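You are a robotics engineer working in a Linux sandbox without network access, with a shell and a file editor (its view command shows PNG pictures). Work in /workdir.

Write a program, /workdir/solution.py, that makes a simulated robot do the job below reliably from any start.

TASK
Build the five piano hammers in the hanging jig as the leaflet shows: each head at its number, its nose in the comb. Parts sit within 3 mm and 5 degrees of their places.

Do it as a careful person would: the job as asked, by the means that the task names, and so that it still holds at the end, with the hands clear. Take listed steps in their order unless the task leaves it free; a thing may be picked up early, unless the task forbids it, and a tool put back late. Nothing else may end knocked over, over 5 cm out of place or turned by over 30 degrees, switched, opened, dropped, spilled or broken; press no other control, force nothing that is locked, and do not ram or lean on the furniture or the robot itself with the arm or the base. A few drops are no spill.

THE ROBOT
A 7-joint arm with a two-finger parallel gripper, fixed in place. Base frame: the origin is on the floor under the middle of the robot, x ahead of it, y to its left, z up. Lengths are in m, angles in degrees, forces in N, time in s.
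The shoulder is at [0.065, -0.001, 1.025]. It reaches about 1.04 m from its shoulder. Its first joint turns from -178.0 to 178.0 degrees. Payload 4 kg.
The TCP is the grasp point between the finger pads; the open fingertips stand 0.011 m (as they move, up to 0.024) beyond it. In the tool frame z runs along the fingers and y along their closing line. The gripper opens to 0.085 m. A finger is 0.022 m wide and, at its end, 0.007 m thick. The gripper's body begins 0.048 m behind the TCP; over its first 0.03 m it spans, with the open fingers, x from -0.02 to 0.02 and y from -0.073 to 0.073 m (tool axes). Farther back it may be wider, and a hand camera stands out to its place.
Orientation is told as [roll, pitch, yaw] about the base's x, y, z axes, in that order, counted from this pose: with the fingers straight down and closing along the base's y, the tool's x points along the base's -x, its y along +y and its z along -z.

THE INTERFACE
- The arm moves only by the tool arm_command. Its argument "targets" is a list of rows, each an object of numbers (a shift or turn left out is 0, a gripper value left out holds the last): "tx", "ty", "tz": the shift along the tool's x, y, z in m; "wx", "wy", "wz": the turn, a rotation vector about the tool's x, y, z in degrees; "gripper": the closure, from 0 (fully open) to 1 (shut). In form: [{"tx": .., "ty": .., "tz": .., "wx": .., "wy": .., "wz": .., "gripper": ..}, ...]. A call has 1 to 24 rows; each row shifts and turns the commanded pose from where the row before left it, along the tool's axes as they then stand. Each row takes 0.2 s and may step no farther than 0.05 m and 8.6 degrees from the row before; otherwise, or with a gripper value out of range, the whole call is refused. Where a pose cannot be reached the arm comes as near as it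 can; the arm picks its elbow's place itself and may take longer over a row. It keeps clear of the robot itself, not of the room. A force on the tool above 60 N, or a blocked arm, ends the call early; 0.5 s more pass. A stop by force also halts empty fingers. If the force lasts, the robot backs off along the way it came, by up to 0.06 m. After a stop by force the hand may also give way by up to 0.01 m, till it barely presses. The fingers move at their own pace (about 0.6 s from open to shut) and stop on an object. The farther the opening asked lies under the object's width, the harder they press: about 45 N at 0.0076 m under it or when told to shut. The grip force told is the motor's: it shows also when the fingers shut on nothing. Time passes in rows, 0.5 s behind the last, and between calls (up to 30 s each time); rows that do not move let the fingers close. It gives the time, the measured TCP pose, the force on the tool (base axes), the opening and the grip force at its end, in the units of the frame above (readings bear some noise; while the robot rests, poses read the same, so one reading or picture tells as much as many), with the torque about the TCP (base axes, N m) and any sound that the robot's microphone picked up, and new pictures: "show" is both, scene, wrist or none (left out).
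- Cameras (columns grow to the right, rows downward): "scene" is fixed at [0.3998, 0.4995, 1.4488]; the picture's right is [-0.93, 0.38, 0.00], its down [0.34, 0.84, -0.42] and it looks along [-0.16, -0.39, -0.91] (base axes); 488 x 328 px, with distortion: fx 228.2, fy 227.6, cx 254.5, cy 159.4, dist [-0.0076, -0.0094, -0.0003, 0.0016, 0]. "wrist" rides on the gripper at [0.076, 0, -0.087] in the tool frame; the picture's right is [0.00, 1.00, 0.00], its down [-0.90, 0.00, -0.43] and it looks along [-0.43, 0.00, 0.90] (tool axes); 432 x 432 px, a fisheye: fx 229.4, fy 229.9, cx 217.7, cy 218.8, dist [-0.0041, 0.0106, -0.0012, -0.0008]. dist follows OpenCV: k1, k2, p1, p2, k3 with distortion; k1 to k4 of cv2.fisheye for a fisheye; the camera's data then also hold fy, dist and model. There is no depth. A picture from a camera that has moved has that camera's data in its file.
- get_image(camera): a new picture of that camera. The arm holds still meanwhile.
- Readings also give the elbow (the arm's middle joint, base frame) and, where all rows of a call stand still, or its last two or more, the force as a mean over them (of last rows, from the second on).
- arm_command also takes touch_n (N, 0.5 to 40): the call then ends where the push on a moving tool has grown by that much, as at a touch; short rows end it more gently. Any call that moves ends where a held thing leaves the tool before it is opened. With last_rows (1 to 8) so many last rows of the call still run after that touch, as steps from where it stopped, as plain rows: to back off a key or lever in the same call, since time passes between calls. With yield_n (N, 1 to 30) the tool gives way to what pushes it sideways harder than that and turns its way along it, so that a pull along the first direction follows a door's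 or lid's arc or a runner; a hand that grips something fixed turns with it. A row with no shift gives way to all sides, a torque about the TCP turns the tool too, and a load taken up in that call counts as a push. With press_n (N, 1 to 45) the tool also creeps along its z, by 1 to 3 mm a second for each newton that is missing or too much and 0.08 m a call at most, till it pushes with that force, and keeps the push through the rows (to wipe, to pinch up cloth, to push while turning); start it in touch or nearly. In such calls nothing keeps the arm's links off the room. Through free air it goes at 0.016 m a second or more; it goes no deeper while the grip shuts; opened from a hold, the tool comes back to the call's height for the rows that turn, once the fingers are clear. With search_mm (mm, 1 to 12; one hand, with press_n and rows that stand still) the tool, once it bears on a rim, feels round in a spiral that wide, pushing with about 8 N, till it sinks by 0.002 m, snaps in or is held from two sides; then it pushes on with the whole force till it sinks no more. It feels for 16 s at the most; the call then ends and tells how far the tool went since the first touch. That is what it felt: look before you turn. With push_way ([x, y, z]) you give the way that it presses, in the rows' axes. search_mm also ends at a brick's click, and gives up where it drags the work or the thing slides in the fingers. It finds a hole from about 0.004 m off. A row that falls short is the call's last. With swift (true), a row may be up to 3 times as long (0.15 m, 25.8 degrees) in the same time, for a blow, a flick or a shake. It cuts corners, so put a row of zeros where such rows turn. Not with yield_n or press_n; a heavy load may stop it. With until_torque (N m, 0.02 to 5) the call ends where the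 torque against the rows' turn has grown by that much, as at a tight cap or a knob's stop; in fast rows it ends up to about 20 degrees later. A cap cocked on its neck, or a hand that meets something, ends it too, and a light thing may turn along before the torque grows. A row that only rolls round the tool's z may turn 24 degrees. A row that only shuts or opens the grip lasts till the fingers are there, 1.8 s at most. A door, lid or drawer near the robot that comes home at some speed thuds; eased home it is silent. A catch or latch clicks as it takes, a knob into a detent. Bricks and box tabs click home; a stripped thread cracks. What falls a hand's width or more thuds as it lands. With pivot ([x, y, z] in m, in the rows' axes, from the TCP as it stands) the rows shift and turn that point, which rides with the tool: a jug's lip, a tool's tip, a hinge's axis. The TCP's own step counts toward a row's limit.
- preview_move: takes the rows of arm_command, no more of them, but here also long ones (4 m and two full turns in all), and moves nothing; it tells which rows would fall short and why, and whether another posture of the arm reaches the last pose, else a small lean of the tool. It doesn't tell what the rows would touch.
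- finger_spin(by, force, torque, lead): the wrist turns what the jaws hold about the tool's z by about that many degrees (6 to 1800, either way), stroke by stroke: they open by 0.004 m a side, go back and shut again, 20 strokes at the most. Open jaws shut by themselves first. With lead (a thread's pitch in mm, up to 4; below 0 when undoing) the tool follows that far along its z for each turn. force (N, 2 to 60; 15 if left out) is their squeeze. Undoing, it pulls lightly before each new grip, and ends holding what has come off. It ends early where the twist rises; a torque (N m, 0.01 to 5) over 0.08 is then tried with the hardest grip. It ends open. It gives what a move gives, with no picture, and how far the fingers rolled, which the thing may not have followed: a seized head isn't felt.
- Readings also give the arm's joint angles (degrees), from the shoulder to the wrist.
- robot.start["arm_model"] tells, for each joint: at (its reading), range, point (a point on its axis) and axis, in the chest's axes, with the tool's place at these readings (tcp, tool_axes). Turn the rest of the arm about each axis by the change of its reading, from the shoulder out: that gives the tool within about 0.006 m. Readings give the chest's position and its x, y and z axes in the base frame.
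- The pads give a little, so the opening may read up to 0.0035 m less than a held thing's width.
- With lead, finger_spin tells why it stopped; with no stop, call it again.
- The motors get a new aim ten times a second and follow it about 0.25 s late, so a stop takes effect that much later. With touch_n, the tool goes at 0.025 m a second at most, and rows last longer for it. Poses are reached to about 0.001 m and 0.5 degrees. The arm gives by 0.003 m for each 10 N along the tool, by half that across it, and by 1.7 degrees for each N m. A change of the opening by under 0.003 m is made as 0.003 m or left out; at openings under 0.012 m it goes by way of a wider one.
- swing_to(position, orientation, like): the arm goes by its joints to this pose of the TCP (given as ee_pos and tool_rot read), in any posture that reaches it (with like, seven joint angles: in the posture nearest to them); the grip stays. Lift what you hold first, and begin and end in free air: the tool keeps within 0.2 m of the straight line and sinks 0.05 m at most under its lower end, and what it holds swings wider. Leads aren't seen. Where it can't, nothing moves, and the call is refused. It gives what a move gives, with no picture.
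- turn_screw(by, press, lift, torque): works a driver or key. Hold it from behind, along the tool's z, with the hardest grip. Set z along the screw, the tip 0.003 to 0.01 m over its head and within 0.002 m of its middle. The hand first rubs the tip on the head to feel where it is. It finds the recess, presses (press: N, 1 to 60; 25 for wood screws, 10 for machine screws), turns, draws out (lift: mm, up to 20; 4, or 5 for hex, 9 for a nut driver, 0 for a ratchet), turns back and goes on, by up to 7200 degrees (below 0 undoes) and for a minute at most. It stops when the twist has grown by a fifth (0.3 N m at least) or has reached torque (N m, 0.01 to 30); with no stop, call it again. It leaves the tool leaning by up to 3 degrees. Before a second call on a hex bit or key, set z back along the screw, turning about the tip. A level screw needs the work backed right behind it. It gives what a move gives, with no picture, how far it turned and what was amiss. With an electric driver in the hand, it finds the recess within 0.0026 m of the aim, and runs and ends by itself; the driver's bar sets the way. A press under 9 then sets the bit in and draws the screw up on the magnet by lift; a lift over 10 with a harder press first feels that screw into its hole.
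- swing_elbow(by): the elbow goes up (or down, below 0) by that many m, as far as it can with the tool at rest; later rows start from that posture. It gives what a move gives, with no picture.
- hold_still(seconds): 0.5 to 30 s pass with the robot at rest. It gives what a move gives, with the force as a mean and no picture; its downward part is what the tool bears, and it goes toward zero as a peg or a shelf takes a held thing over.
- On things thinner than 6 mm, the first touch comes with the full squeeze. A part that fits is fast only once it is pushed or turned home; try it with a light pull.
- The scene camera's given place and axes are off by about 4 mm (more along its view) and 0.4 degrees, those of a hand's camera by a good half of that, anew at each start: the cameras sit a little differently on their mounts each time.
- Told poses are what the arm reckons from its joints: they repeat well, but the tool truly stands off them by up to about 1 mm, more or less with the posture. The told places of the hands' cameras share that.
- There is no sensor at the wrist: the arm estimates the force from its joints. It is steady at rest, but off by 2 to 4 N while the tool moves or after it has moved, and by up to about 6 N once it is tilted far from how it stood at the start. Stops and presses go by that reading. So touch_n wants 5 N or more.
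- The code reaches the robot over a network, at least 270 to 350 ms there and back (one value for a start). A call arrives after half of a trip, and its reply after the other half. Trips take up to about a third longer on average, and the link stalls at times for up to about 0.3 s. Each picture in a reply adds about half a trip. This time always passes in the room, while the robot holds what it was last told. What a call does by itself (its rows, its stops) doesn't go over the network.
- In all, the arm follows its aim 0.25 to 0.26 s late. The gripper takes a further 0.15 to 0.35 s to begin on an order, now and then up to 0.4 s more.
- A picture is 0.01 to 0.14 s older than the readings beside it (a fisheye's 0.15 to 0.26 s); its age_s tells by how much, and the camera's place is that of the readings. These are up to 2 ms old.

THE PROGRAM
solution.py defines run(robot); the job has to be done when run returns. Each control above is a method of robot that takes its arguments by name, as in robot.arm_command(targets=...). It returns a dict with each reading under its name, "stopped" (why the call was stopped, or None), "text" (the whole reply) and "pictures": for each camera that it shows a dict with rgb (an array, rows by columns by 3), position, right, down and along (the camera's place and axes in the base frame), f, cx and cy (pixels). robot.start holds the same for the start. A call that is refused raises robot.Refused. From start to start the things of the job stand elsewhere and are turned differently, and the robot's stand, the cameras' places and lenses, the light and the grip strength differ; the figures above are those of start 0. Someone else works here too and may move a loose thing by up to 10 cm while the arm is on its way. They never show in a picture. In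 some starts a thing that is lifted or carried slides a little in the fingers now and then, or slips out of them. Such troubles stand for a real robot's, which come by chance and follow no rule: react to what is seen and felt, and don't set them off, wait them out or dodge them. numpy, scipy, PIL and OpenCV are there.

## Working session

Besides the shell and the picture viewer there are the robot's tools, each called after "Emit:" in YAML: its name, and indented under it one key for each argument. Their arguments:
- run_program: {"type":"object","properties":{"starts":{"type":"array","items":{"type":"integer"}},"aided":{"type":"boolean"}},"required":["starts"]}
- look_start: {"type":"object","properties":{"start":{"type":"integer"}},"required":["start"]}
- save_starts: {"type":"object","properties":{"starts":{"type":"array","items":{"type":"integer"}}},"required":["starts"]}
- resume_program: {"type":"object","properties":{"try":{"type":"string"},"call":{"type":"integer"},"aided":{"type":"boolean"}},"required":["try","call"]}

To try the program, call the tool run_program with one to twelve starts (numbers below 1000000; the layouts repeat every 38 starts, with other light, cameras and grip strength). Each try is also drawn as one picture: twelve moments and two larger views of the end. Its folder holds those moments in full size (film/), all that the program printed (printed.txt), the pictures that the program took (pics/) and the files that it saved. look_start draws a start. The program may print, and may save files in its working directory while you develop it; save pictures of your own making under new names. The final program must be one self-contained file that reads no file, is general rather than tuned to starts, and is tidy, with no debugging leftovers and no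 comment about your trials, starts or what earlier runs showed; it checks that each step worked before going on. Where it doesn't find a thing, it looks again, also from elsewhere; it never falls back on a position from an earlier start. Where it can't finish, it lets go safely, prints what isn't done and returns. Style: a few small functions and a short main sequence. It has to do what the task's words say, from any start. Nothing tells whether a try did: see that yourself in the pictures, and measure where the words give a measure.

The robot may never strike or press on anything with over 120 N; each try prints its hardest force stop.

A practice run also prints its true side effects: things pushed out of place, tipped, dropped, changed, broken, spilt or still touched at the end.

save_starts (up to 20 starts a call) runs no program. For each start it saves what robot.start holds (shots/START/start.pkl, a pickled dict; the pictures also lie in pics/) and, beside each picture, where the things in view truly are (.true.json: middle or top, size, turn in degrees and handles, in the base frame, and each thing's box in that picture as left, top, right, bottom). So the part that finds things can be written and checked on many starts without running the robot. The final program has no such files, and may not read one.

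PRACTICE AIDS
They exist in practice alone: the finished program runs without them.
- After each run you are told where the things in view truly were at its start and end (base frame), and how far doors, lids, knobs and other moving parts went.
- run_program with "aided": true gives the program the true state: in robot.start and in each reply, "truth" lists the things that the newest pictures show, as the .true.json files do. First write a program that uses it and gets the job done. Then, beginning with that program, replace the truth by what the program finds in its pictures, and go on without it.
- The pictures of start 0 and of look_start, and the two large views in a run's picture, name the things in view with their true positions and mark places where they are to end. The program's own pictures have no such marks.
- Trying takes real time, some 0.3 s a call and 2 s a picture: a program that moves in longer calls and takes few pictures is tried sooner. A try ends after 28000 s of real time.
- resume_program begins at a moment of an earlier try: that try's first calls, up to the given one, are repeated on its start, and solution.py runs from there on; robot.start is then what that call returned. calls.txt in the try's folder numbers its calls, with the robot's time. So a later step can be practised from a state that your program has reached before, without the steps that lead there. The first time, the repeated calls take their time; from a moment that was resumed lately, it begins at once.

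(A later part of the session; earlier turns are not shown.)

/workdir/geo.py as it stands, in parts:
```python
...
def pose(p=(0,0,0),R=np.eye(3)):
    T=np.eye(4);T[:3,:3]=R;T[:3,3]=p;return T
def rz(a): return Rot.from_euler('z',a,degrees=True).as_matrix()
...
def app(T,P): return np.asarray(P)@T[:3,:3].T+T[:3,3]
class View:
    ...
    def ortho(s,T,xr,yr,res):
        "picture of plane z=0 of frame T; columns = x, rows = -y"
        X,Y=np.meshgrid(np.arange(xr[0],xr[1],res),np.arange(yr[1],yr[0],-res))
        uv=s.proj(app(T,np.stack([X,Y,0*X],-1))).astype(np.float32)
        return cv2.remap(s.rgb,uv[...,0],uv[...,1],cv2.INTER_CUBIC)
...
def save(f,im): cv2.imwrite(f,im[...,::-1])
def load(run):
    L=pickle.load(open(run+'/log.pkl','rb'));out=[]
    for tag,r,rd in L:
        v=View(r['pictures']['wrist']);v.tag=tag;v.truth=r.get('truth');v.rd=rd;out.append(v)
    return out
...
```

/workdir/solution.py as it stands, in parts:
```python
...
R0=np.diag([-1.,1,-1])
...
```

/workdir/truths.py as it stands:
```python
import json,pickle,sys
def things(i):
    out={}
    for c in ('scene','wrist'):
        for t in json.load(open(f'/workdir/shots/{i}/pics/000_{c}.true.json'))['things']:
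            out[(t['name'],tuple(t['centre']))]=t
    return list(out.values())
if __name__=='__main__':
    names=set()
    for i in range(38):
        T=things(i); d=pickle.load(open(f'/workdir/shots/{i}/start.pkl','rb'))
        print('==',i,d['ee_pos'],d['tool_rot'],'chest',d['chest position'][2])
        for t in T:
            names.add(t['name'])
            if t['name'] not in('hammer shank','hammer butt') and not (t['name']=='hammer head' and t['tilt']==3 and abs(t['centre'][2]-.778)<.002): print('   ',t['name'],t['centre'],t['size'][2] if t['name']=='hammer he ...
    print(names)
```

Emit:
run_program:
  starts: [0]
  aided: true

```text
start 0: the program ran to its end; ended at 130 s after 118 calls; force stops 0; side effects: none; picture: runs/008_start0/film.png
truly, at the start (base frame, m): hammer butt middle [0.345, 0.183, 0.758], turned -6.0 degrees; hammer shank middle [0.394, 0.343, 0.803], turned -77.0 degrees; hammer head middle [0.51, 0.062, 0.774], turned -147.0 degrees; hammer butt middle [0.317, 0.291, 0.758], turned -108.0 degrees; hammer shank middle [0.433, 0.352, 0.803], turned -77.0 degrees; hammer head middle [0.368, -0.114, 0.759], turned 118.0 degrees; hammer butt middle [0.302, 0.434, 0.758], turned -126.0 degrees; hammer shank middle [0.472, 0.36, 0.803], turned -77.0 degrees; hammer head middle [0.561, -0.078, 0.778], turned -168.0 degrees; hammer butt middle [0.507, 0.458, 0.758], turned 141.0 degrees; hammer shank middle [0.511, 0.369, 0.803], turned -77.0 degrees; hammer head middle [0.432, -0.105, 0.778], turned -168.0 degrees; hammer butt middle [0.383, 0.211, 0.758], turned 0.0 degrees; hammer shank middle [0.55, 0.378, 0.803], turned -77.0 degrees; hammer head middle [0.475, -0.096, 0.778], turned -168.0 degrees
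truly, at the end (base frame, m): hammer butt middle [0.345, 0.183, 0.758], turned -6.0 degrees; hammer shank middle [0.48, 0.254, 0.835], turned -92.0 degrees; hammer head middle [0.51, 0.062, 0.774], turned -147.0 degrees; hammer butt middle [0.467, 0.254, 0.774], turned -90.0 degrees; hammer shank middle [0.433, 0.352, 0.803], turned -78.0 degrees; hammer head middle [0.368, -0.114, 0.759], turned 118.0 degrees; hammer butt middle [0.302, 0.434, 0.758], turned -126.0 degrees; hammer shank middle [0.472, 0.361, 0.803], turned -78.0 degrees; hammer head middle [0.561, -0.078, 0.778], turned -168.0 degrees; hammer butt middle [0.507, 0.458, 0.758], turned 141.0 degrees; hammer shank middle [0.512, 0.369, 0.803], turned -78.0 degrees; hammer head middle [0.432, -0.105, 0.778], turned -168.0 degrees; hammer butt middle [0.383, 0.211, 0.758], turned 0.0 degrees; hammer shank middle [0.551, 0.378, 0.803], turned -78.0 degrees; hammer head middle [0.547, 0.258, 0.76], turned -89.0 degrees; shank block middle [0.472, 0.361, 0.754], turned -78.0 degrees
 0.5, -0.1] w 0.0281 None t 89.1
   settled [ 0.1  0.2 -0.9] [0.3, 0.6, -0.1]
go [ 0.4705 -0.075   0.799 ] err [ 0.4  0.2 -1.5] [ 0.08  0.12 -0.09] F [2.1, 1.0, 1.3] w 0.0281 None t 92.1
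   settled [ 0.4 -0.  -1. ] [2.0, 0.9, 1.0]
grip 0 0.0106 44.8 [2.1, 0.9, 0.9] [0.4709, -0.0749, 0.7979] t 95.5
go [ 0.4705 -0.075   0.829 ] err [ 0.4  0.1 -1.1] [ 0.1   0.02 -0.1 ] F [2.1, 1.8, 0.0] w 0.0106 None t 97.6
go [ 0.4705 -0.075   1.029 ] err [ 0.9 -0.5 -0.3] [ 0.12 -0.08 -0.11] F [-0.3, 1.0, 2.6] w 0.0106 None t 99.5
go [0.4804 0.2535 0.99  ] err [ 0.6  0.1 -1. ] [ 0.  -0.2  0.1] F [-0.9, 1.2, -0.3] w 0.0106 None t 103.0
go [0.4804 0.2535 0.939 ] err [ 0.8  0.  -1.7] [ 0.  -0.1  0. ] F [-0.2, 1.8, 0.0] w 0.0106 None t 104.5
   settled [ 0.6  0.2 -0.7] [-0.6, 1.5, 0.2]
go [0.4804 0.2535 0.927 ] err [ 0.4  0.1 -0.9] [ 0.  -0.2  0. ] F [-0.7, 0.5, 0.8] w 0.0106 None t 107.3
   settled [ 0.4  0.3 -0.6] [-0.6, 0.5, 0.9]
go [0.4804 0.2535 0.925 ] err [ 0.6  0.3 -0.9] [ 0.  -0.2  0.1] F [-0.9, -0.3, 0.8] w 0.0106 None t 110.1
go [0.4804 0.2535 0.923 ] err [ 0.7  0.1 -0.7] [ 0.  -0.2  0.1] F [-0.1, -0.1, 0.9] w 0.0106 None t 111.1
go [0.4804 0.2535 0.921 ] err [ 0.8  0.2 -1. ] [-0.1 -0.2  0.1] F [0.6, -0.2, 1.5] w 0.0106 None t 112.1
go [0.4804 0.2535 0.919 ] err [ 0.5  0.2 -0.6] [-0.1 -0.2  0.1] F [0.5, 0.0, 2.3] w 0.0106 None t 113.2
go [0.4804 0.2535 0.917 ] err [0.6 0.3 1. ] [ 0.  -0.3  0.1] F [0.4, 0.0, 4.6] w 0.0106 None t 114.2
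go [0.4804 0.2535 0.915 ] err [0.7 0.4 2.7] [ 0.  -0.3  0. ] F [-0.5, -0.5, 7.1] w 0.0106 None t 115.2
go [0.4804 0.2535 0.913 ] err [0.7 0.6 4.5] [ 0.2 -0.2  0. ] F [-0.7, 0.5, 10.3] w 0.0106 None t 116.2
go [0.4804 0.2535 0.911 ] err [0.7 0.5 6.3] [ 0.3 -0.2  0. ] F [-1.4, -0.4, 13.8] w 0.0106 None t 117.2
go [0.4804 0.2535 0.909 ] err [0.7 0.6 8.2] [ 0.3 -0.3  0. ] F [-2.5, -0.9, 17.4] w 0.0106 None t 118.3
go [0.4804 0.2535 0.907 ] err [ 0.6  0.9 10.2] [ 0.4 -0.3 -0.1] F [-3.3, -1.5, 20.8] w 0.0106 None t 119.3
   truth [0.504, 0.255, 0.899] -90.0 1 [0.89, 0.907]
go [0.4804 0.2535 0.915 ] err [0.9 0.3 2.7] [0.2 0.  0. ] F [-0.2, 0.0, 7.4] w 0.0106 None t 120.8
grip 0.025 0.0251 0.0 [0.8, 1.1, 1.4] [0.481, 0.2536, 0.9171] t 122.5
go [0.4804 0.2535 0.99  ] err [ 0.6 -0.5 -0.2] [0.2 0.  0. ] F [0.8, 0.8, 0.4] w 0.0251 None t 124.6
go [0.4853 0.2797 0.9793] err [ 0.6  0.2 -0.3] [ 0.13 -0.03  0.05] F [-0.7, 1.2, 0.8] w 0.0251 None t 127.7
go [0.4853 0.2797 0.9293] err [ 0.8 -0.4 -0.2] [0.  0.  0.1] F [-2.6, 1.5, 2.3] w 0.0251 None t 129.0
```

```bash
cd /workdir; R=$(ls -d runs/* | tail -1); grep -v settled $R/printed.txt | sed -n '5,85p' | cut -c1-110 | sed 's/  */ /g'
```

```text
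go [0.3294 0.287 0.89 ] err [ 0.1 0. -0.1] [ 0.06 -0.13 0.12] F [-1.4, 2.2, -0.5] w 0.0122 None t 11.9
go [0.4404 0.2535 0.89 ] err [ 0.3 -0.4 0.3] [ 0.3 -0. -0.15] F [-0.2, 1.8, 1.6] w 0.0122 None t 13.8
go [0.4784 0.2535 0.818 ] err [ 0.6 0.1 -0.8] [ 0.1 -0.1 -0.08] F [-0.7, 0.9, 1.6] w 0.0122 None t 15.1
go [0.4784 0.2535 0.813 ] err [ 0.1 -0.4 -0.2] [ 0.1 -0.2 0.02] F [0.0, 0.5, 0.8] w 0.0122 None t 17.9
go [0.4784 0.2535 0.811 ] err [-0.1 0.1 -0.2] [ 0.1 -0.2 0.02] F [-0.3, 0.8, 0.4] w 0.0122 None t 20.1
go [0.4784 0.2535 0.809 ] err [-0.2 0.3 -0.1] [ 0.1 -0.2 0.02] F [-0.6, 1.1, 0.2] w 0.0122 None t 21.1
go [0.4784 0.2535 0.807 ] err [ 0. 0.3 -0.1] [ 0.1 -0.2 0.02] F [-0.5, 1.4, 0.5] w 0.0122 None t 22.2
go [0.4784 0.2535 0.805 ] err [-0.1 0.1 -0.2] [ 0.1 -0.2 0.02] F [-0.5, 2.4, 1.0] w 0.0122 None t 23.2
go [0.4784 0.2535 0.803 ] err [ 0.3 0.2 -0.1] [ 0.2 -0. 0.03] F [-1.6, 2.9, 1.7] w 0.0122 None t 24.2
go [0.4784 0.2535 0.801 ] err [-0.2 0.3 -0.5] [ 0.1 -0.1 0.02] F [-0.9, 2.6, 2.0] w 0.0122 None t 25.3
go [0.4784 0.2535 0.799 ] err [ 0. 0.1 -0.3] [0.1 0. 0.02] F [-2.3, 2.6, 2.4] w 0.0122 None t 26.3
go [0.4784 0.2535 0.797 ] err [-0.1 0.1 1.5] [ 0.2 -0.1 0.03] F [-1.9, 1.9, 4.8] w 0.0122 None t 27.3
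go [0.4784 0.2535 0.795 ] err [0. 0.1 3.5] [ 0.2 -0.1 0.03] F [-4.3, 1.6, 9.3] w 0.0122 None t 28.4
 truth [0.467, 0.254, 0.774] -90.0 0 [0.756, 0.792]
go [0.4784 0.2535 0.799 ] err [ 0. 0.1 -0.4] [ 0.2 -0. 0.03] F [-2.3, 2.9, 1.9] w 0.0122 None t 29.9
go [0.4804 0.2535 0.799 ] err [-1.9 0.2 -0.4] [0.1 0.2 0.02] F [-4.2, 2.6, 2.6] w 0.0122 None t 31.0
go [0.4824 0.2535 0.799 ] err [-3.7 0.1 -0.4] [0.1 0.4 0.02] F [-7.0, 3.5, 3.2] w 0.0122 None t 32.0
go [0.4764 0.2535 0.799 ] err [ 1.4 0.1 -0.4] [ 0.2 -0.3 0.04] F [0.6, 3.0, 1.1] w 0.0122 None t 33.2
go [0.4744 0.2535 0.799 ] err [ 3. 0. -0.4] [ 0.29 -0.5 -0.05] F [3.7, 3.2, 0.0] w 0.0122 None t 34.2
go [0.4784 0.2555 0.799 ] err [-0.5 -1.1 -0.6] [-0. -0.1 -0.1] F [-0.5, -0.2, 1.0] w 0.0122 None t 35.4
go [0.4784 0.2575 0.799 ] err [-0.3 -2.9 -0.6] [-0.3 0. -0.05] F [-1.8, -3.2, 2.2] w 0.0122 None t 36.4
go [0.4784 0.2515 0.799 ] err [ 0. 2. -0.5] [ 0.3 -0.1 0.15] F [-1.9, 3.0, 0.3] w 0.0122 None t 37.5
go [0.4784 0.2495 0.799 ] err [ 0. 3.8 -0.5] [ 0.49 -0.1 0.19] F [-1.2, 5.4, -0.7] w 0.0122 None t 38.5
go [0.4784 0.2535 0.799 ] err [ 0.1 0.1 -0.4] [ 0.2 -0. 0.03] F [-2.1, 2.5, 0.3] w 0.0122 None t 39.5
grip 0.025 0.0255 0.0 [-0.2, 1.4, -0.1] [0.4789, 0.2533, 0.7986] t 41.0
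 truth [0.467, 0.254, 0.774] -90.0 0 [0.756, 0.792]
go [0.4704 0.2535 0.84 ] err [ 0.8 -0.2 -0.3] [ 0.2 -0.1 0.03] F [0.5, 0.7, 0.4] w 0.0255 None t 42.5
go [0.4404 0.2535 0.96 ] err [-0.1 -0.3 -0.7] [ 0.3 -0.1 0.05] F [1.0, 0.5, -0.8] w 0.0255 None t 44.5
go [0.394 0.343 0.931] err [ 0.2 -0.4 -0.7] [-0.31 0.03 -0.2 ] F [1.8, -0.6, 0.2] w 0.0255 None t 46.0
go [0.394 0.343 0.8674] err [ 0.2 0.4 -1. ] [-0.12 0.07 0. ] F [0.2, 1.3, 1.2] w 0.0255 None t 47.7
grip 0 0.0057 42.2 [0.8, 0.7, 1.1] [0.3944, 0.3427, 0.8668] t 50.8
go [0.394 0.343 0.9074] err [0.1 0.2 0.2] [ 0.22 -0.05 0.1 ] F [0.6, 0.6, -0.8] w 0.0057 None t 53.1
go [0.394 0.343 1.0074] err [0. 0.1 0.2] [0.1 0.02 0.1 ] F [0.0, 0.3, -1.9] w 0.0057 None t 54.6
go [0.4804 0.2535 0.99 ] err [ 1.2 -0.2 -1.1] [ 0.1 0.2 -0.1] F [1.3, -0.2, -0.3] w 0.0057 None t 56.5
go [0.4804 0.2535 0.9214] err [ 0.6 0.7 -0.1] [ 0.2 -0. -0.1] F [0.6, 1.2, -1.2] w 0.0057 None t 57.7
go [0.4804 0.2535 0.9174] err [ 0.5 0.4 -1. ] [ 0.1 0.1 -0.1] F [0.2, 1.3, -1.1] w 0.0057 None t 60.5
go [0.4804 0.2535 0.9154] err [ 0.3 0.1 -1. ] [ 0.1 0.1 -0.1] F [0.2, 1.8, -0.1] w 0.0057 None t 62.8
go [0.4804 0.2535 0.9134] err [ 0.6 0.1 -1. ] [ 0.1 0.1 -0.1] F [0.7, 0.9, 0.0] w 0.0057 None t 63.9
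go [0.4804 0.2535 0.9114] err [ 0.5 0.3 -0.9] [ 0.1 0.1 -0.1] F [0.7, 1.3, -0.3] w 0.0057 None t 64.9
go [0.4804 0.2535 0.9094] err [ 0.4 0.3 -1. ] [ 0.1 0.1 -0.1] F [0.6, 1.4, -0.4] w 0.0057 None t 65.9
go [0.4804 0.2535 0.9074] err [ 0.4 0.3 -0.8] [ 0.1 0.1 -0.1] F [-0.1, 1.2, -0.2] w 0.0057 None t 67.0
go [0.4804 0.2535 0.9054] err [ 0.3 0.1 -0.8] [ 0.1 0.1 -0.1] F [-0.2, 1.2, 0.2] w 0.0057 None t 68.0
go [0.4804 0.2535 0.9034] err [ 0.7 0.4 -1.1] [ 0.1 0.1 -0.1] F [-0.5, 1.0, 0.4] w 0.0057 None t 69.0
go [0.4804 0.2535 0.9014] err [ 0.7 0.5 -1.1] [ 0.1 0.1 -0.1] F [-1.0, 1.2, -0.1] w 0.0057 None t 70.1
go [0.4804 0.2535 0.8994] err [ 0.7 0.4 -0.7] [ 0.1 0.1 -0.1] F [-0.8, 0.8, 1.0] w 0.0057 None t 71.1
go [0.4804 0.2535 0.8974] err [0.8 0.5 1.2] [ 0.1 0.1 -0.1] F [-1.3, 0.6, 3.8] w 0.0057 None t 72.2
go [0.4804 0.2535 0.8954] err [1. 0.8 3.1] [ 0.1 0.1 -0.1] F [-1.8, 0.3, 7.3] w 0.0057 None t 73.2
go [0.4804 0.2535 0.8934] err [1.3 0.7 5.2] [ 0.2 -0. -0.1] F [-1.9, 0.6, 10.4] w 0.0057 None t 74.2
go [0.4804 0.2535 0.8914] err [1.6 0.9 6.7] [ 0.3 -0.2 -0.1] F [-1.3, 0.3, 11.6] w 0.0057 None t 75.3
go [0.4804 0.2535 0.8894] err [2.4 0.6 6.4] [ 0.2 -0.3 -0.1] F [-0.5, -0.2, 9.8] w 0.0057 None t 76.3
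go [0.4804 0.2535 0.8874] err [2.5 0.7 8.1] [ 0.2 -0.3 -0.1] F [-1.5, -0.4, 13.1] w 0.0057 None t 77.3
go [0.4804 0.2535 0.8854] err [ 2.7 0.8 10. ] [ 0.2 -0.2 -0.1] F [-2.1, -0.8, 16.6] w 0.0057 None t 78.4
 truth [0.482, 0.255, 0.835] -91.0 2 [0.778, 0.893]
go [0.4804 0.2535 0.8934] err [1.5 0.1 2.1] [ 0.3 -0.3 -0.1] F [0.8, 0.3, 4.2] w 0.0057 None t 80.0
grip 0.025 0.0247 0.0 [0.1, 0.0, -0.4] [0.4817, 0.2534, 0.8956] t 81.8
 truth [0.48, 0.253, 0.836] -91.0 1 [0.778, 0.893]
go [0.4804 0.2535 0.99 ] err [ 1.1 0. -0.1] [ 0.2 0.1 -0.1] F [1.4, 1.1, 0.4] w 0.0247 None t 83.9
go [ 0.47 -0.09 1. ] err [ 0.1 -0.2 -0.6] [-0.12 0.08 -0.3 ] F [1.4, 0.5, -1.2] w 0.0281 None t 87.5
go [ 0.4705 -0.075 0.86 ] err [ 0.4 0.2 -1.1] [-0.24 0.15 -0.1 ] F [0.3, 0.5, -0.1] w 0.0281 None t 89.1
go [ 0.4705 -0.075 0.799 ] err [ 0.4 0.2 -1.5] [ 0.08 0.12 -0.09] F [2.1, 1.0, 1.3] w 0.0281 None t 92.1
grip 0 0.0106 44.8 [2.1, 0.9, 0.9] [0.4709, -0.0749, 0.7979] t 95.5
go [ 0.4705 -0.075 0.829 ] err [ 0.4 0.1 -1.1] [ 0.1 0.02 -0.1 ] F [2.1, 1.8, 0.0] w 0.0106 None t 97.6
go [ 0.4705 -0.075 1.029 ] err [ 0.9 -0.5 -0.3] [ 0.12 -0.08 -0.11] F [-0.3, 1.0, 2.6] w 0.0106 None t 99.5
go [0.4804 0.2535 0.99 ] err [ 0.6 0.1 -1. ] [ 0. -0.2 0.1] F [-0.9, 1.2, -0.3] w 0.0106 None t 103.0
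go [0.4804 0.2535 0.939 ] err [ 0.8 0. -1.7] [ 0. -0.1 0. ] F [-0.2, 1.8, 0.0] w 0.0106 None t 104.5
go [0.4804 0.2535 0.927 ] err [ 0.4 0.1 -0.9] [ 0. -0.2 0. ] F [-0.7, 0.5, 0.8] w 0.0106 None t 107.3
go [0.4804 0.2535 0.925 ] err [ 0.6 0.3 -0.9] [ 0. -0.2 0.1] F [-0.9, -0.3, 0.8] w 0.0106 None t 110.1
go [0.4804 0.2535 0.923 ] err [ 0.7 0.1 -0.7] [ 0. -0.2 0.1] F [-0.1, -0.1, 0.9] w 0.0106 None t 111.1
go [0.4804 0.2535 0.921 ] err [ 0.8 0.2 -1. ] [-0.1 -0.2 0.1] F [0.6, -0.2, 1.5] w 0.0106 None t 112.1
go [0.4804 0.2535 0.919 ] err [ 0.5 0.2 -0.6] [-0.1 -0.2 0.1] F [0.5, 0.0, 2.3] w 0.0106 None t 113.2
go [0.4804 0.2535 0.917 ] err [0.6 0.3 1. ] [ 0. -0.3 0.1] F [0.4, 0.0, 4.6] w 0.0106 None t 114.2
go [0.4804 0.2535 0.915 ] err [0.7 0.4 2.7] [ 0. -0.3 0. ] F [-0.5, -0.5, 7.1] w 0.0106 None t 115.2
go [0.4804 0.2535 0.913 ] err [0.7 0.6 4.5] [ 0.2 -0.2 0. ] F [-0.7, 0.5, 10.3] w 0.0106 None t 116.2
go [0.4804 0.2535 0.911 ] err [0.7 0.5 6.3] [ 0.3 -0.2 0. ] F [-1.4, -0.4, 13.8] w 0.0106 None t 117.2
go [0.4804 0.2535 0.909 ] err [0.7 0.6 8.2] [ 0.3 -0.3 0. ] F [-2.5, -0.9, 17.4] w 0.0106 None t 118.3
go [0.4804 0.2535 0.907 ] err [ 0.6 0.9 10.2] [ 0.4 -0.3 -0.1] F [-3.3, -1.5, 20.8] w 0.0106 None t 119.3
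 truth [0.504, 0.255, 0.899] -90.0 1 [0.89, 0.907]
go [0.4804 0.2535 0.915 ] err [0.9 0.3 2.7] [0.2 0. 0. ] F [-0.2, 0.0, 7.4] w 0.0106 None t 120.8
grip 0.025 0.0251 0.0 [0.8, 1.1, 1.4] [0.481, 0.2536, 0.9171] t 122.5
go [0.4804 0.2535 0.99 ] err [ 0.6 -0.5 -0.2] [0.2 0. 0. ] F [0.8, 0.8, 0.4] w 0.0251 None t 124.6
go [0.4853 0.2797 0.9793] err [ 0.6 0.2 -0.3] [ 0.13 -0.03 0.05] F [-0.7, 1.2, 0.8] w 0.0251 None t 127.7
```

```bash
cd /workdir; cat > findjig.py <<'E'
from geo import *
def jig_guesses(v,n=3,res=.004):
    T=pose([0,0,.762]);r=(-.9,.9)
    im=np.log(v.ortho(T,r,r,res).astype(np.float32)+12)
    im=np.dstack([im.mean(2),1.5*(im[...,0]-im[...,2]),2*(im[...,0]-im[...,1])])
    k=38;g=np.arange(-k,k+1)*res;X,Y=np.meshgrid(g,-g)
    best=np.full(im.shape[:2],-1.)[k:-k,k:-k];arg=np.zeros_like(best)
    for a in range(0,360,5):
        c,s=np.cos(np.radians(a)),np.sin(np.radians(a));x,y=c*X+s*Y,c*Y-s*X
        t=np.zeros(X.shape+(3,),np.float32)
        t[(x>-.05)&(x<.095)&(abs(y)<.13)]=(.3,.9,.35)
        t[(abs(x)<.02)&(abs(y)<.11)]=(-.5,.9,.7)
        t[(abs(x)<.012)&(abs(y)<.1)&(abs((y+.021)%.042-.021)<.007)]=(-1.1,.6,.5)
        m=((x>-.066)&(x<.06)&(abs(y)<.146)).astype(np.float32)
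        t=(cv2.GaussianBlur(t,(0,0),.8)-t[m>0].mean(0))*m[...,None]
        num=cv2.matchTemplate(im,t,cv2.TM_CCORR)
        var=cv2.matchTemplate((im**2).sum(2),m,cv2.TM_CCORR)-sum(cv2.matchTemplate(np.ascontiguousarray(im[...,i]),m,cv2.TM_CCORR)**2 for i in range(3))/m.sum()
        sc=num/np.sqrt((np.maximum(var,0)+.02*m.sum())*(t**2).sum())
        arg[sc>best]=a;best=np.maximum(best,sc)
    out=[]
    for _ in range(n):
        i,j=np.unravel_index(best.argmax(),best.shape)
        out.append((round(best[i,j],2),round(r[0]+(j+k)*res,3),round(r[1]-(i+k)*res,3),arg[i,j]))
        best[max(i-15,0):i+15,max(j-15,0):j+15]=-1
    return out
if __name__=='__main__':
    from truths import things
    J={}
    for i in range(38):
        d=pickle.load(open(f'shots/{i}/start.pkl','rb'))
        a=jig_guesses(View(d['pictures']['scene']),2);b=jig_guesses(View(d['pictures']['wrist']),1)
        print(i,[float(x) for x in a[0]],a[1][0],'|',[float(x) for x in b[0]])
        J[i]=max(a+b)
    pickle.dump(J,open('jigs.pkl','wb'))
E
time python3 findjig.py
```

```text
0 [0.78, 0.476, 0.164, 0.0] 0.49 | [0.48, 0.472, 0.364, 280.0]
1 [0.77, 0.428, 0.164, 0.0] 0.53 | [0.75, 0.428, 0.168, 0.0]
2 [0.76, 0.428, 0.228, 0.0] 0.47 | [0.77, 0.428, 0.22, 0.0]
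3 [0.74, 0.424, 0.164, 0.0] 0.51 | [0.81, 0.428, 0.172, 0.0]
4 [0.79, 0.44, 0.136, 0.0] 0.53 | [0.5, 0.416, 0.124, 0.0]
5 [0.67, 0.436, 0.064, 0.0] 0.49 | [0.73, 0.428, 0.072, 0.0]
6 [0.66, 0.428, 0.232, 0.0] 0.52 | [0.73, 0.432, 0.216, 0.0]
7 [0.72, 0.48, 0.16, 0.0] 0.48 | [0.83, 0.476, 0.168, 0.0]
8 [0.62, 0.116, -0.388, 270.0] 0.49 | [0.81, 0.112, -0.384, 270.0]
9 [0.74, 0.464, 0.288, 45.0] 0.45 | [0.68, 0.46, 0.28, 45.0]
10 [0.76, 0.48, 0.008, 0.0] 0.51 | [0.81, 0.476, 0.02, 0.0]
11 [0.57, 0.424, 0.188, 0.0] 0.47 | [0.71, 0.428, 0.168, 0.0]
12 [0.73, 0.42, -0.32, 315.0] 0.49 | [0.82, 0.42, -0.324, 315.0]
13 [0.6, 0.472, 0.184, 0.0] 0.47 | [0.77, 0.476, 0.168, 0.0]
14 [0.63, 0.168, -0.38, 270.0] 0.47 | [0.62, 0.168, -0.384, 270.0]
15 [0.56, 0.484, -0.072, 0.0] 0.54 | [0.7, 0.476, -0.08, 0.0]
16 [0.56, -0.296, 0.4, 95.0] 0.53 | [0.45, 0.232, -0.376, 270.0]
17 [0.58, 0.076, -0.368, 270.0] 0.55 | [0.42, 0.264, -0.488, 330.0]
18 [0.73, 0.424, 0.172, 0.0] 0.5 | [0.42, 0.364, -0.236, 265.0]
19 [0.64, 0.12, -0.428, 270.0] 0.49 | [0.78, 0.116, -0.432, 270.0]
20 [0.54, -0.248, 0.392, 95.0] 0.48 | [0.66, 0.132, -0.368, 270.0]
21 [0.56, 0.472, 0.132, 0.0] 0.53 | [0.47, 0.488, 0.328, 290.0]
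22 [0.63, 0.484, 0.016, 0.0] 0.48 | [0.7, 0.472, 0.028, 0.0]
23 [0.68, 0.476, 0.2, 0.0] 0.46 | [0.79, 0.48, 0.216, 0.0]
24 [0.55, 0.168, -0.38, 270.0] 0.46 | [0.67, 0.172, -0.38, 270.0]
25 [0.7, 0.604, 0.284, 45.0] 0.42 | [0.63, 0.596, 0.288, 45.0]
26 [0.61, 0.264, -0.376, 270.0] 0.57 | [0.85, 0.268, -0.384, 270.0]
27 [0.55, -0.296, 0.388, 90.0] 0.55 | [0.45, 0.244, -0.356, 185.0]
28 [0.7, 0.42, 0.28, 0.0] 0.48 | [0.73, 0.424, 0.26, 0.0]
29 [0.6, 0.424, 0.18, 0.0] 0.5 | [0.66, 0.424, 0.168, 0.0]
30 [0.64, 0.476, 0.212, 0.0] 0.5 | [0.82, 0.476, 0.216, 0.0]
31 [0.61, 0.472, 0.136, 0.0] 0.47 | [0.42, 0.68, -0.304, 225.0]
32 [0.63, 0.42, 0.284, 0.0] 0.47 | [0.77, 0.428, 0.268, 0.0]
33 [0.65, 0.516, 0.128, 0.0] 0.49 | [0.4, 0.492, 0.324, 100.0]
34 [0.7, 0.168, -0.38, 270.0] 0.53 | [0.45, 0.188, -0.376, 270.0]
35 [0.64, 0.476, 0.08, 0.0] 0.51 | [0.76, 0.476, 0.068, 0.0]
36 [0.66, 0.52, -0.016, 0.0] 0.48 | [0.8, 0.524, -0.032, 0.0]
37 [0.53, 0.08, -0.376, 265.0] 0.5 | [0.61, 0.072, -0.384, 270.0]
real	7m49.128s
user	7m45.256s
sys	0m1.577s
```

```bash
cd /workdir; python3 - <<'E'
from geo import *
from truths import things
J=pickle.load(open('jigs.pkl','rb'));J[16]=(0,.232,-.382,270);J[17]=(0,.076,-.382,270);J[27]=(0,.12,-.382,270)
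pickle.dump(J,open('jigs.pkl','wb'))
im=np.full((800,1100,3),255,np.uint8)
def px(p): return (int(550-p[1]*1200),int(450-p[0]*1200))
col={'hammer butt':(255,120,0),'hammer shank':(0,0,0),'hammer head':(0,0,255),'leaflet':(0,200,0),'treble key block':(200,0,200),'soft pedal':(200,200,0)}
for i in range(38):
    _,x,y,a=J[i];Ti=np.linalg.inv(pose([x,y,.74],rz(a)))
    cv2.drawMarker(im,px(app(Ti,[.06,0,0])),(120,120,120),0,8)
    for t in things(i):
        p=app(Ti,t['centre']);c=col.get(t['name'])
        if t['name']=='hammer head' and t['size'][2]>.03 and not(t['tilt']==3 and abs(t['centre'][2]-.778)<.002): c=(255,0,0) if t['size'][2]>.037 else (0,160,0);cv2.putText(im,str(i),px(p),0,.4,c)
        if c: cv2.circle(im,px(p),3 if t['tilt']<45 else 7,c,-1)
        if t['name']=='leaflet': print(i,p,t['yaw']-a)
cv2.rectangle(im,px((-.05,-.13)),px((.095,.13)),(0,0,0))
for x in np.arange(-.3,.41,.1): cv2.putText(im,'%.1f'%x,px((x,.45)),0,.4,(0,0,0))
for y in np.arange(-.4,.41,.1): cv2.putText(im,'%.1f'%y,px((.36,y)),0,.4,(0,0,0))
save('v/a.png',im)
E
```

```text
2 [ 0.29  -0.075  0.133] -76.0
19 [ 0.303 -0.081  0.133] -433.0
```

View /workdir/v/a.png

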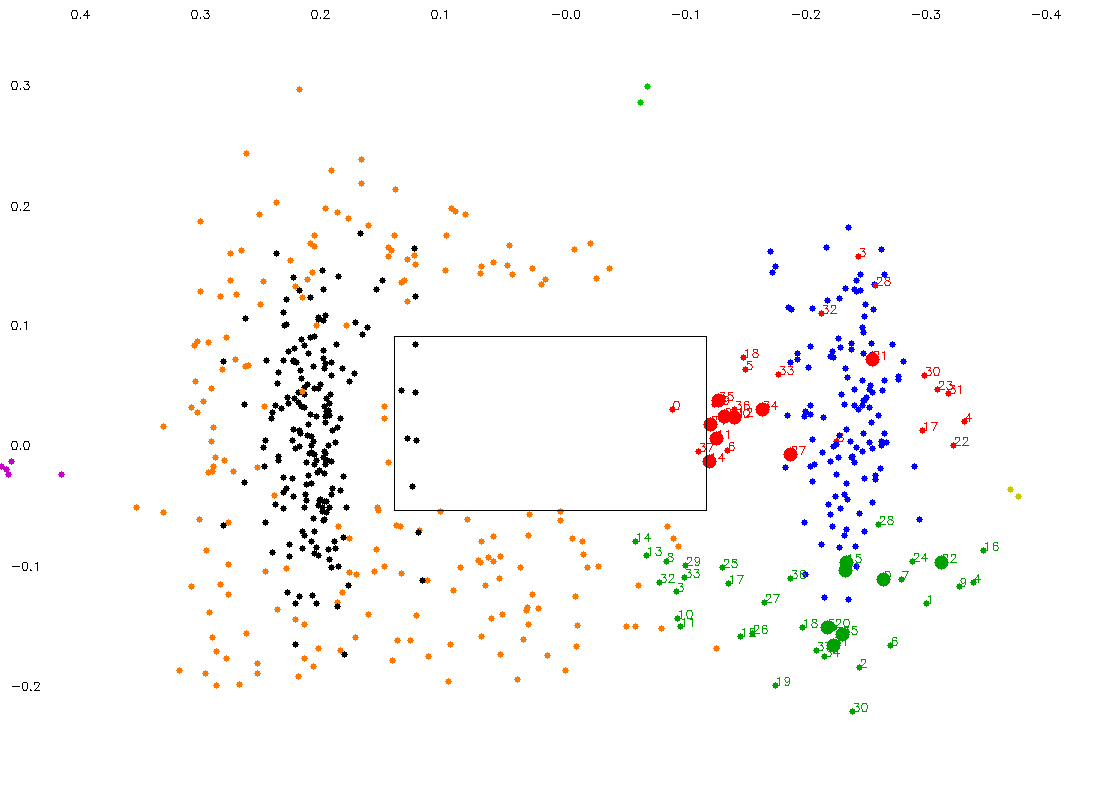

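```bash
cd /workdir; cat > lib1.py <<'E'
import numpy as np, cv2, pickle
from scipy.spatial.transform import Rotation as Rot
UP=np.array([0,0,1.]);R0=np.diag([-1.,1,-1])
def pose(p=(0,0,0),R=np.eye(3)):
    T=np.eye(4);T[:3,:3]=R;T[:3,3]=p;return T
def rz(a): return Rot.from_euler('z',a,degrees=True).as_matrix()
def app(T,P): return np.asarray(P)@T[:3,:3].T+T[:3,3]
def down(yaw,pitch=0,roll=0): return Rot.from_euler('xyz',[roll,pitch,yaw],degrees=True).as_matrix()@R0
def u(a): return np.array([np.cos(np.radians(a)),np.sin(np.radians(a)),0])
class Chain:
    def __init__(s,start):
        m=start['arm_model'];C=pose(start['chest position'],np.array(start['chest axes']).T)
        s.at=np.radians(m['at']);s.lim=np.radians(m['range']);s.pt=app(C,m['point']);s.ax=np.array(m['axis'])@C[:3,:3].T
        s.ax/=np.linalg.norm(s.ax,axis=1)[:,None]
        s.tool=C@pose(m['tcp'],Rot.from_matrix(np.array(m['tool_axes']).T).as_matrix())
    def fk(s,Q):
        n=len(Q);R=np.tile(np.eye(3),(n,1,1));t=np.zeros((n,3));P=[];A=[]
        for i in range(7):
            P.append(R@s.pt[i]+t);A.append(R@s.ax[i])
            K=np.cross(np.eye(3),s.ax[i]);a=(Q[:,i]-s.at[i])[:,None,None]
            R=R@(np.eye(3)+np.sin(a)*K+(1-np.cos(a))*(K@K));t=P[-1]-R@s.pt[i]
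        return R@s.tool[:3,:3],R@s.tool[:3,3]+t,np.stack(P,1),np.stack(A,1)
    def strain(s,Q):
        margin=np.radians([20,10,20,8,25,10,35]);w=np.array([0,0,1,0,.5,0,0])
        over=np.maximum(Q-s.lim[:,1]+margin,0)+np.minimum(Q-s.lim[:,0]-margin,0)
        return np.hstack([Q*w,1.5*over/margin]),w**2+(over!=0)*(1.5/margin)**2,Q*w**2+over*(1.5/margin)**2
    def solve(s,T,Q,steps=40,easy=1.):
        for _ in range(steps):
            R,p,P,A=s.fk(Q)
            e=np.hstack([(T[:,:3,3]-p)*4,Rot.from_matrix(T[:,:3,:3]@R.transpose(0,2,1)).as_rotvec()])*100
            J=np.concatenate([np.cross(A,p[:,None]-P)*4,A],2)*100
            r,h,g=s.strain(Q)
            d=np.linalg.solve(J@J.transpose(0,2,1)+(easy*h+1)[:,None]*np.eye(7),(J@e[...,None])-easy*g[...,None])[...,0]
            Q=np.clip(Q+d/np.maximum(1,abs(d).max(1,keepdims=True)/.4),*s.lim.T)
        return Q,(r**2).sum(1)+(e**2).sum(1)*10
    def postures(s,T):
        T=np.reshape(T,(-1,4,4));az=np.arctan2(T[:,1,3]-s.pt[0,1],T[:,0,3]-s.pt[0,0])
        seeds=np.radians([[0,30,0,95,0,60,100],[0,30,0,95,0,60,-100]])
        Q=(seeds[:,None]+az[:,None]*np.eye(7)[0]).reshape(-1,7)
        Q,c=s.solve(np.tile(T,(2,1,1)),Q);Q=Q.reshape(2,-1,7);c=c.reshape(2,-1);k=c.argmin(0);i=np.arange(len(T))
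        return Q[k,i],c[k,i]
class Arm:
    def __init__(s,robot):
        s.robot=robot;s.r=robot.start;s.T=s.measured();s.log=[];s.ch=Chain(robot.start)
    def measured(s): return pose(s.r['ee_pos'],down(*s.r['tool_rot'][::-1]))
    def rep(s,k):
        M=s.measured();print(k,s.T[:3,3].round(3),'err',((M-s.T)[:3,3]*1000).round(1),np.degrees(Rot.from_matrix(M[:3,:3]@s.T[:3,:3].T).as_rotvec()).round(1),s.r['joint angles'],s.r['stopped'],s.r['t'])
    def swing(s,T):
        Q,c=s.ch.postures(T)
        try: s.r=s.robot.swing_to(position=T[:3,3].tolist(),orientation=Rot.from_matrix(T[:3,:3]@R0).as_euler('xyz',degrees=True).tolist(),like=np.degrees(Q[0]).tolist())
        except s.robot.Refused as e: print('refused',e,np.degrees(Q[0]).round(),c);return False
        s.T=T;s.rep('swing');print('    like',np.degrees(Q[0]).round(),c.round(2));return True
    def line(s,T,rest=1):
        d=T[:3,3]-s.T[:3,3];rv=Rot.from_matrix(s.T[:3,:3].T@T[:3,:3]).as_rotvec()
        n=int(max(1,np.ceil(np.linalg.norm(d)/.045),np.ceil(np.degrees(np.linalg.norm(rv))/8)))
        rows=[dict(zip(('tx','ty','tz','wx','wy','wz'),np.r_[(s.T[:3,:3]@Rot.from_rotvec(rv*i/n).as_matrix()).T@d/n,np.degrees(rv)/n].tolist())) for i in range(n)]+[{}]*rest
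        for i in range(0,len(rows),24): s.r=s.robot.arm_command(targets=rows[i:i+24])
        s.T=T;s.rep('line')
    def look(s,tag=''):
        r=s.robot.get_image(camera='wrist');s.log.append((tag,r,s.r));return r
    def save(s): pickle.dump(s.log,open('log.pkl','wb'))
E
python3 - <<'E'
import pickle
J=pickle.load(open('/workdir/jigs.pkl','rb'));J[27]=(0,.12,-.382,270)
import numpy as np
from truths import things
key={}
for i in range(38):
    d=pickle.load(open(f'/workdir/shots/{i}/start.pkl','rb'));key[i]=(*d['ee_pos'],*[float(x) for x in J[i][1:]])
src=open('/workdir/lib1.py').read()+'KEY=%r\n'%list(key.values())+'''
def run(robot):
    a=Arm(robot)
    K=np.array(KEY);k=K[np.linalg.norm(K[:,:3]-robot.start['ee_pos'],axis=1).argmin()];J=pose([k[3],k[4],.74],rz(k[5]))
    seen={}
    def look(tag):
        for t in a.look(tag)['truth']: seen[(t['name'],tuple(np.round(t['centre'],2)))]=t
    for x,y,z,yaw,pitch in ((0,0,.40,0,0),(0,.06,.29,-90,0),(0,-.2,.28,-90,0),(.05,-.2,.28,-170,0),(.05,.2,.28,-180,0),(0,.2,.28,90,0),(0,-.06,.28,90,0),(-.08,-.17,.27,20,-10),(-.08,.17,.27,-20,-10)):
        if a.swing(J@pose([x,y,z],down(yaw,pitch))): a.line(a.T);look('survey')
    for (n,_),t in list(seen.items()):
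        if n=='hammer head' and not(t['tilt']==3 and abs(t['centre'][2]-.778)<.002):
            c=np.array(t['centre']);az=np.degrees(np.arctan2(c[1],c[0]-.06))
            if not a.swing(pose([c[0],c[1],1.0],down(az-90))): continue
            near=abs(app(np.linalg.inv(J),c)[1])<.2
            for dx,dy in ((0,-.05),(.07,.05),(-.04,.02)):
                a.line(pose(np.r_[c[:2],.94 if near else .89]+dx*u(az-90)+dy*u(az),down(az-90)));look('head')
            a.line(pose([c[0],c[1],1.0],down(az-90)))
    a.save()
'''
open('/workdir/solution.py','w').write(src)
E
```

```text
(no output)
```

Emit:
run_program:
  starts: [9]
  aided: true

```text
start 9: the program ran to its end; ended at 103 s after 43 calls; force stops 0; side effects: none; picture: runs/009_start9/film.png
truly, at the start (base frame, m): hammer butt middle [0.33, 0.223, 0.758], turned -169.0 degrees; hammer shank middle [0.24, 0.391, 0.803], turned -48.0 degrees; hammer head middle [0.587, 0.205, 0.754], turned 136.0 degrees; hammer butt middle [0.445, 0.073, 0.758], turned -107.0 degrees; hammer shank middle [0.27, 0.418, 0.803], turned -48.0 degrees; hammer head middle [0.625, -0.034, 0.754], turned 36.0 degrees; hammer butt middle [0.606, 0.36, 0.758], turned 1.0 degrees; hammer shank middle [0.3, 0.444, 0.803], turned -48.0 degrees; hammer head middle [0.737, 0.18, 0.778], turned -132.0 degrees; hammer butt middle [0.364, 0.261, 0.758], turned 43.0 degrees; hammer shank middle [0.33, 0.471, 0.803], turned -48.0 degrees; hammer head middle [0.648, 0.082, 0.778], turned -132.0 degrees; hammer butt middle [0.5, 0.581, 0.758], turned -32.0 degrees; hammer shank middle [0.36, 0.498, 0.803], turned -48.0 degrees; hammer head middle [0.678, 0.115, 0.778], turned -132.0 degrees; peg board middle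 [0.677, 0.116, 0.761], turned -42.0 degrees
truly, at the end (base frame, m): hammer butt middle [0.33, 0.223, 0.758], turned -169.0 degrees; hammer head middle [0.587, 0.205, 0.754], turned 136.0 degrees; hammer butt middle [0.445, 0.073, 0.758], turned -107.0 degrees; hammer head middle [0.625, -0.034, 0.754], turned 36.0 degrees; hammer butt middle [0.606, 0.36, 0.758], turned 1.0 degrees; hammer head middle [0.737, 0.18, 0.778], turned -132.0 degrees; hammer butt middle [0.364, 0.261, 0.758], turned 43.0 degrees; hammer shank middle [0.33, 0.471, 0.803], turned -48.0 degrees; hammer head middle [0.648, 0.082, 0.778], turned -132.0 degrees; hammer butt middle [0.5, 0.581, 0.758], turned -32.0 degrees; hammer shank middle [0.36, 0.498, 0.803], turned -48.0 degrees; hammer head middle [0.678, 0.115, 0.778], turned -132.0 degrees; soft pedal middle [0.718, -0.024, 0.748], turned -45.0 degrees; sustain pedal middle [0.748, -0.085, 0.748], turned -45.0 degrees; peg board middle [0.677, 0.116, 0.761], turned -42.0 degrees; sostenuto pedal middle [0.805, -0.111, 0.747], turned -45.0 degrees
358 0.465 1.02 ] err [-0.1  0.5 -0.4] [ 0.1 -0.1 -0.2] [56.9, 34.8, -0.6, 62.7, 0.3, 82.4, -12.6] None 48.6
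swing [0.323 0.429 1.02 ] err [-0.3  0.3 -0.4] [-0.1 -0.   0.1] [59.7, 27.8, 2.1, 74.6, -1.0, 77.7, -102.5] None 54.7
    like [  58.   28.   -0.   75.   -0.   78. -103.] [0.]
line [0.323 0.429 1.02 ] err [-0.2  0.3 -0.5] [-0.1 -0.   0.1] [59.7, 27.9, 2.1, 74.5, -1.0, 77.7, -102.5] None 55.9
swing [0.506 0.246 1.02 ] err [ 0.1 -0.6 -0.2] [-0.   0.1  0.1] [29.6, 28.7, 1.7, 73.2, -0.8, 78.3, -72.8] None 58.9
    like [ 29.  29.  -0.  73.  -0.  78. -74.] [0.]
line [0.506 0.246 1.02 ] err [ 0.1 -0.1  0. ] [-0.1  0.1  0.1] [29.7, 28.7, 1.7, 73.1, -0.8, 78.3, -72.9] None 60.1
swing [0.528 0.111 1.01 ] err [-0.5 -0.5 -0.2] [ 0.   0.1 -0.1] [8.7, 21.1, 1.3, 88.0, -9.8, 65.8, -118.9] None 63.9
    like [   7.   21.   -1.   88.   -9.   66. -120.] [0.01]
line [0.528 0.111 1.01 ] err [-0.6 -0.  -0.1] [-0.   0.   0.1] [8.7, 21.1, 1.3, 88.0, -9.8, 65.8, -118.9] None 65.1
swing [0.287 0.352 1.01 ] err [-0.  -0.2  0.1] [ 0.3  0.  -0. ] [59.8, 11.4, -1.7, 101.5, 7.1, 58.9, 140.2] None 79.6
    like [ 61.  12.  -0. 101.   7.  59. 140.] [0.]
line [0.287 0.352 1.01 ] err [-0.  -0.2 -0.1] [ 0.3  0.  -0. ] [59.8, 11.5, -1.7, 101.5, 7.1, 58.9, 140.2] None 80.8
swing [0.587 0.205 1.   ] err [-0.3 -0.4 -0.4] [0.1 0.1 0.1] [20.4, 37.4, -1.3, 61.8, 0.8, 80.9, 89.8] None 84.9
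    like [21. 37. -0. 62. -0. 81. 90.] [0.]
line [0.54  0.187 0.94 ] err [-0.  -0.5  0.1] [0.  0.  0.1] [19.8, 33.0, -2.1, 81.2, 1.3, 65.9, 89.3] None 86.3
line [0.659 0.158 0.94 ] err [ 0.1  0.  -0.2] [0.1 0.1 0.1] [13.8, 47.8, -2.0, 53.0, 1.5, 79.4, 96.0] None 88.3
line [0.591 0.25  0.94 ] err [-0.1  0.7  0.4] [0.  0.  0.2] [23.7, 42.6, -2.9, 63.1, 2.1, 74.3, 85.0] None 90.5
line [0.587 0.205 1.   ] err [-0.2  0.1  0.2] [0.  0.  0.1] [20.3, 37.3, -1.6, 61.8, 0.9, 80.8, 89.7] None 92.3
swing [ 0.625 -0.034  1.   ] err [-0.4 -0.6  0.4] [ 0.1 -0.1  0.3] [-4.2, 37.3, -1.1, 61.7, 0.6, 80.9, 90.2] None 94.6
    like [-4. 37. -0. 62. -0. 81. 90.] [0.]
line [ 0.575 -0.031  0.89 ] err [-1.  -0.  -0.1] [ 0.1 -0.  -0.2] [-4.8, 36.1, -1.9, 85.7, 1.2, 58.2, 89.0] None 96.2
line [ 0.671 -0.107  0.89 ] err [0.1 0.3 0.1] [ 0.2 -0.  -0.2] [-10.9, 49.8, -1.8, 58.2, 1.3, 72.0, 95.7] None 98.2
line [0.647 0.005 0.89 ] err [-0.2  0.2  0.4] [ 0.1 -0.  -0.2] [0.0, 45.0, -0.6, 68.0, 0.4, 67.0, 85.8] None 100.4
line [ 0.625 -0.034  1.   ] err [-0.4  0.2  0.1] [ 0.2 -0.1 -0.2] [-4.3, 37.3, -1.3, 61.9, 0.6, 80.7, 89.5] None 102.4
```

```bash
cd /workdir; R=$(ls -d runs/* | tail -1); head -14 $R/printed.txt | cut -c1-160 | sed 's/  */ /g'
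```

```text
swing [0.464 0.288 1.14 ] err [-0.1 0.3 -0.2] [-0.1 0.2 -0.1] [52.7, 27.8, 34.4, 55.9, -15.6, 100.5, -159.5] None 16.0
 like [ 54. 28. 36. 56. -16. 100. -159.] [1.07]
line [0.464 0.288 1.14 ] err [-0.1 0.2 -0.2] [-0.1 0.2 -0.1] [52.7, 27.8, 34.4, 55.9, -15.6, 100.5, -159.5] None 17.2
swing [0.422 0.33 1.03 ] err [-0.1 0.3 0. ] [-0.2 -0.1 -0.1] [42.7, 25.7, 0.5, 76.1, 0.0, 78.2, 92.6] None 31.4
 like [42. 26. -0. 76. -0. 78. 93.] [0.]
line [0.422 0.33 1.03 ] err [-0.1 0.4 0.1] [-0.2 -0.1 -0.1] [42.7, 25.7, 0.5, 76.1, 0.0, 78.2, 92.6] None 32.5
swing [0.605 0.147 1.02 ] err [-0.1 -0.4 -0.6] [ 0. 0. -0.1] [15.6, 36.8, 1.5, 59.3, -0.8, 84.0, 120.5] None 35.4
 like [ 15. 37. -0. 59. -0. 84. 120.] [0.]
line [0.605 0.147 1.02 ] err [-0.1 -0.2 0.3] [-0.1 -0.1 -0.1] [15.7, 36.7, 1.5, 59.2, -0.8, 84.1, 120.5] None 36.6
swing [0.641 0.182 1.02 ] err [-0.2 0.5 -0.2] [-0. 0.3 -0. ] [17.4, 44.7, 0.3, 44.4, -0.2, 91.2, 37.8] None 42.2
 like [17. 44. -0. 45. -0. 91. 38.] [0.]
line [0.641 0.182 1.02 ] err [-0.2 0.3 0.2] [-0. 0.1 0.1] [17.4, 44.6, 0.3, 44.4, -0.2, 91.2, 37.9] None 43.4
swing [0.358 0.465 1.02 ] err [-0.2 0.3 0.4] [ 0.1 -0.1 0.3] [56.9, 34.8, -0.7, 62.5, 0.4, 82.6, -12.2] None 47.4
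 like [ 57. 35. -0. 63. -0. 83. -12.] [0.]
```

```bash
cd /workdir; sed -i '1i import builtins\n_f=open("out.txt","w")\ndef print(*a): builtins.print(*a,file=_f,flush=True)' solution.py
```

```text
(no output)
```

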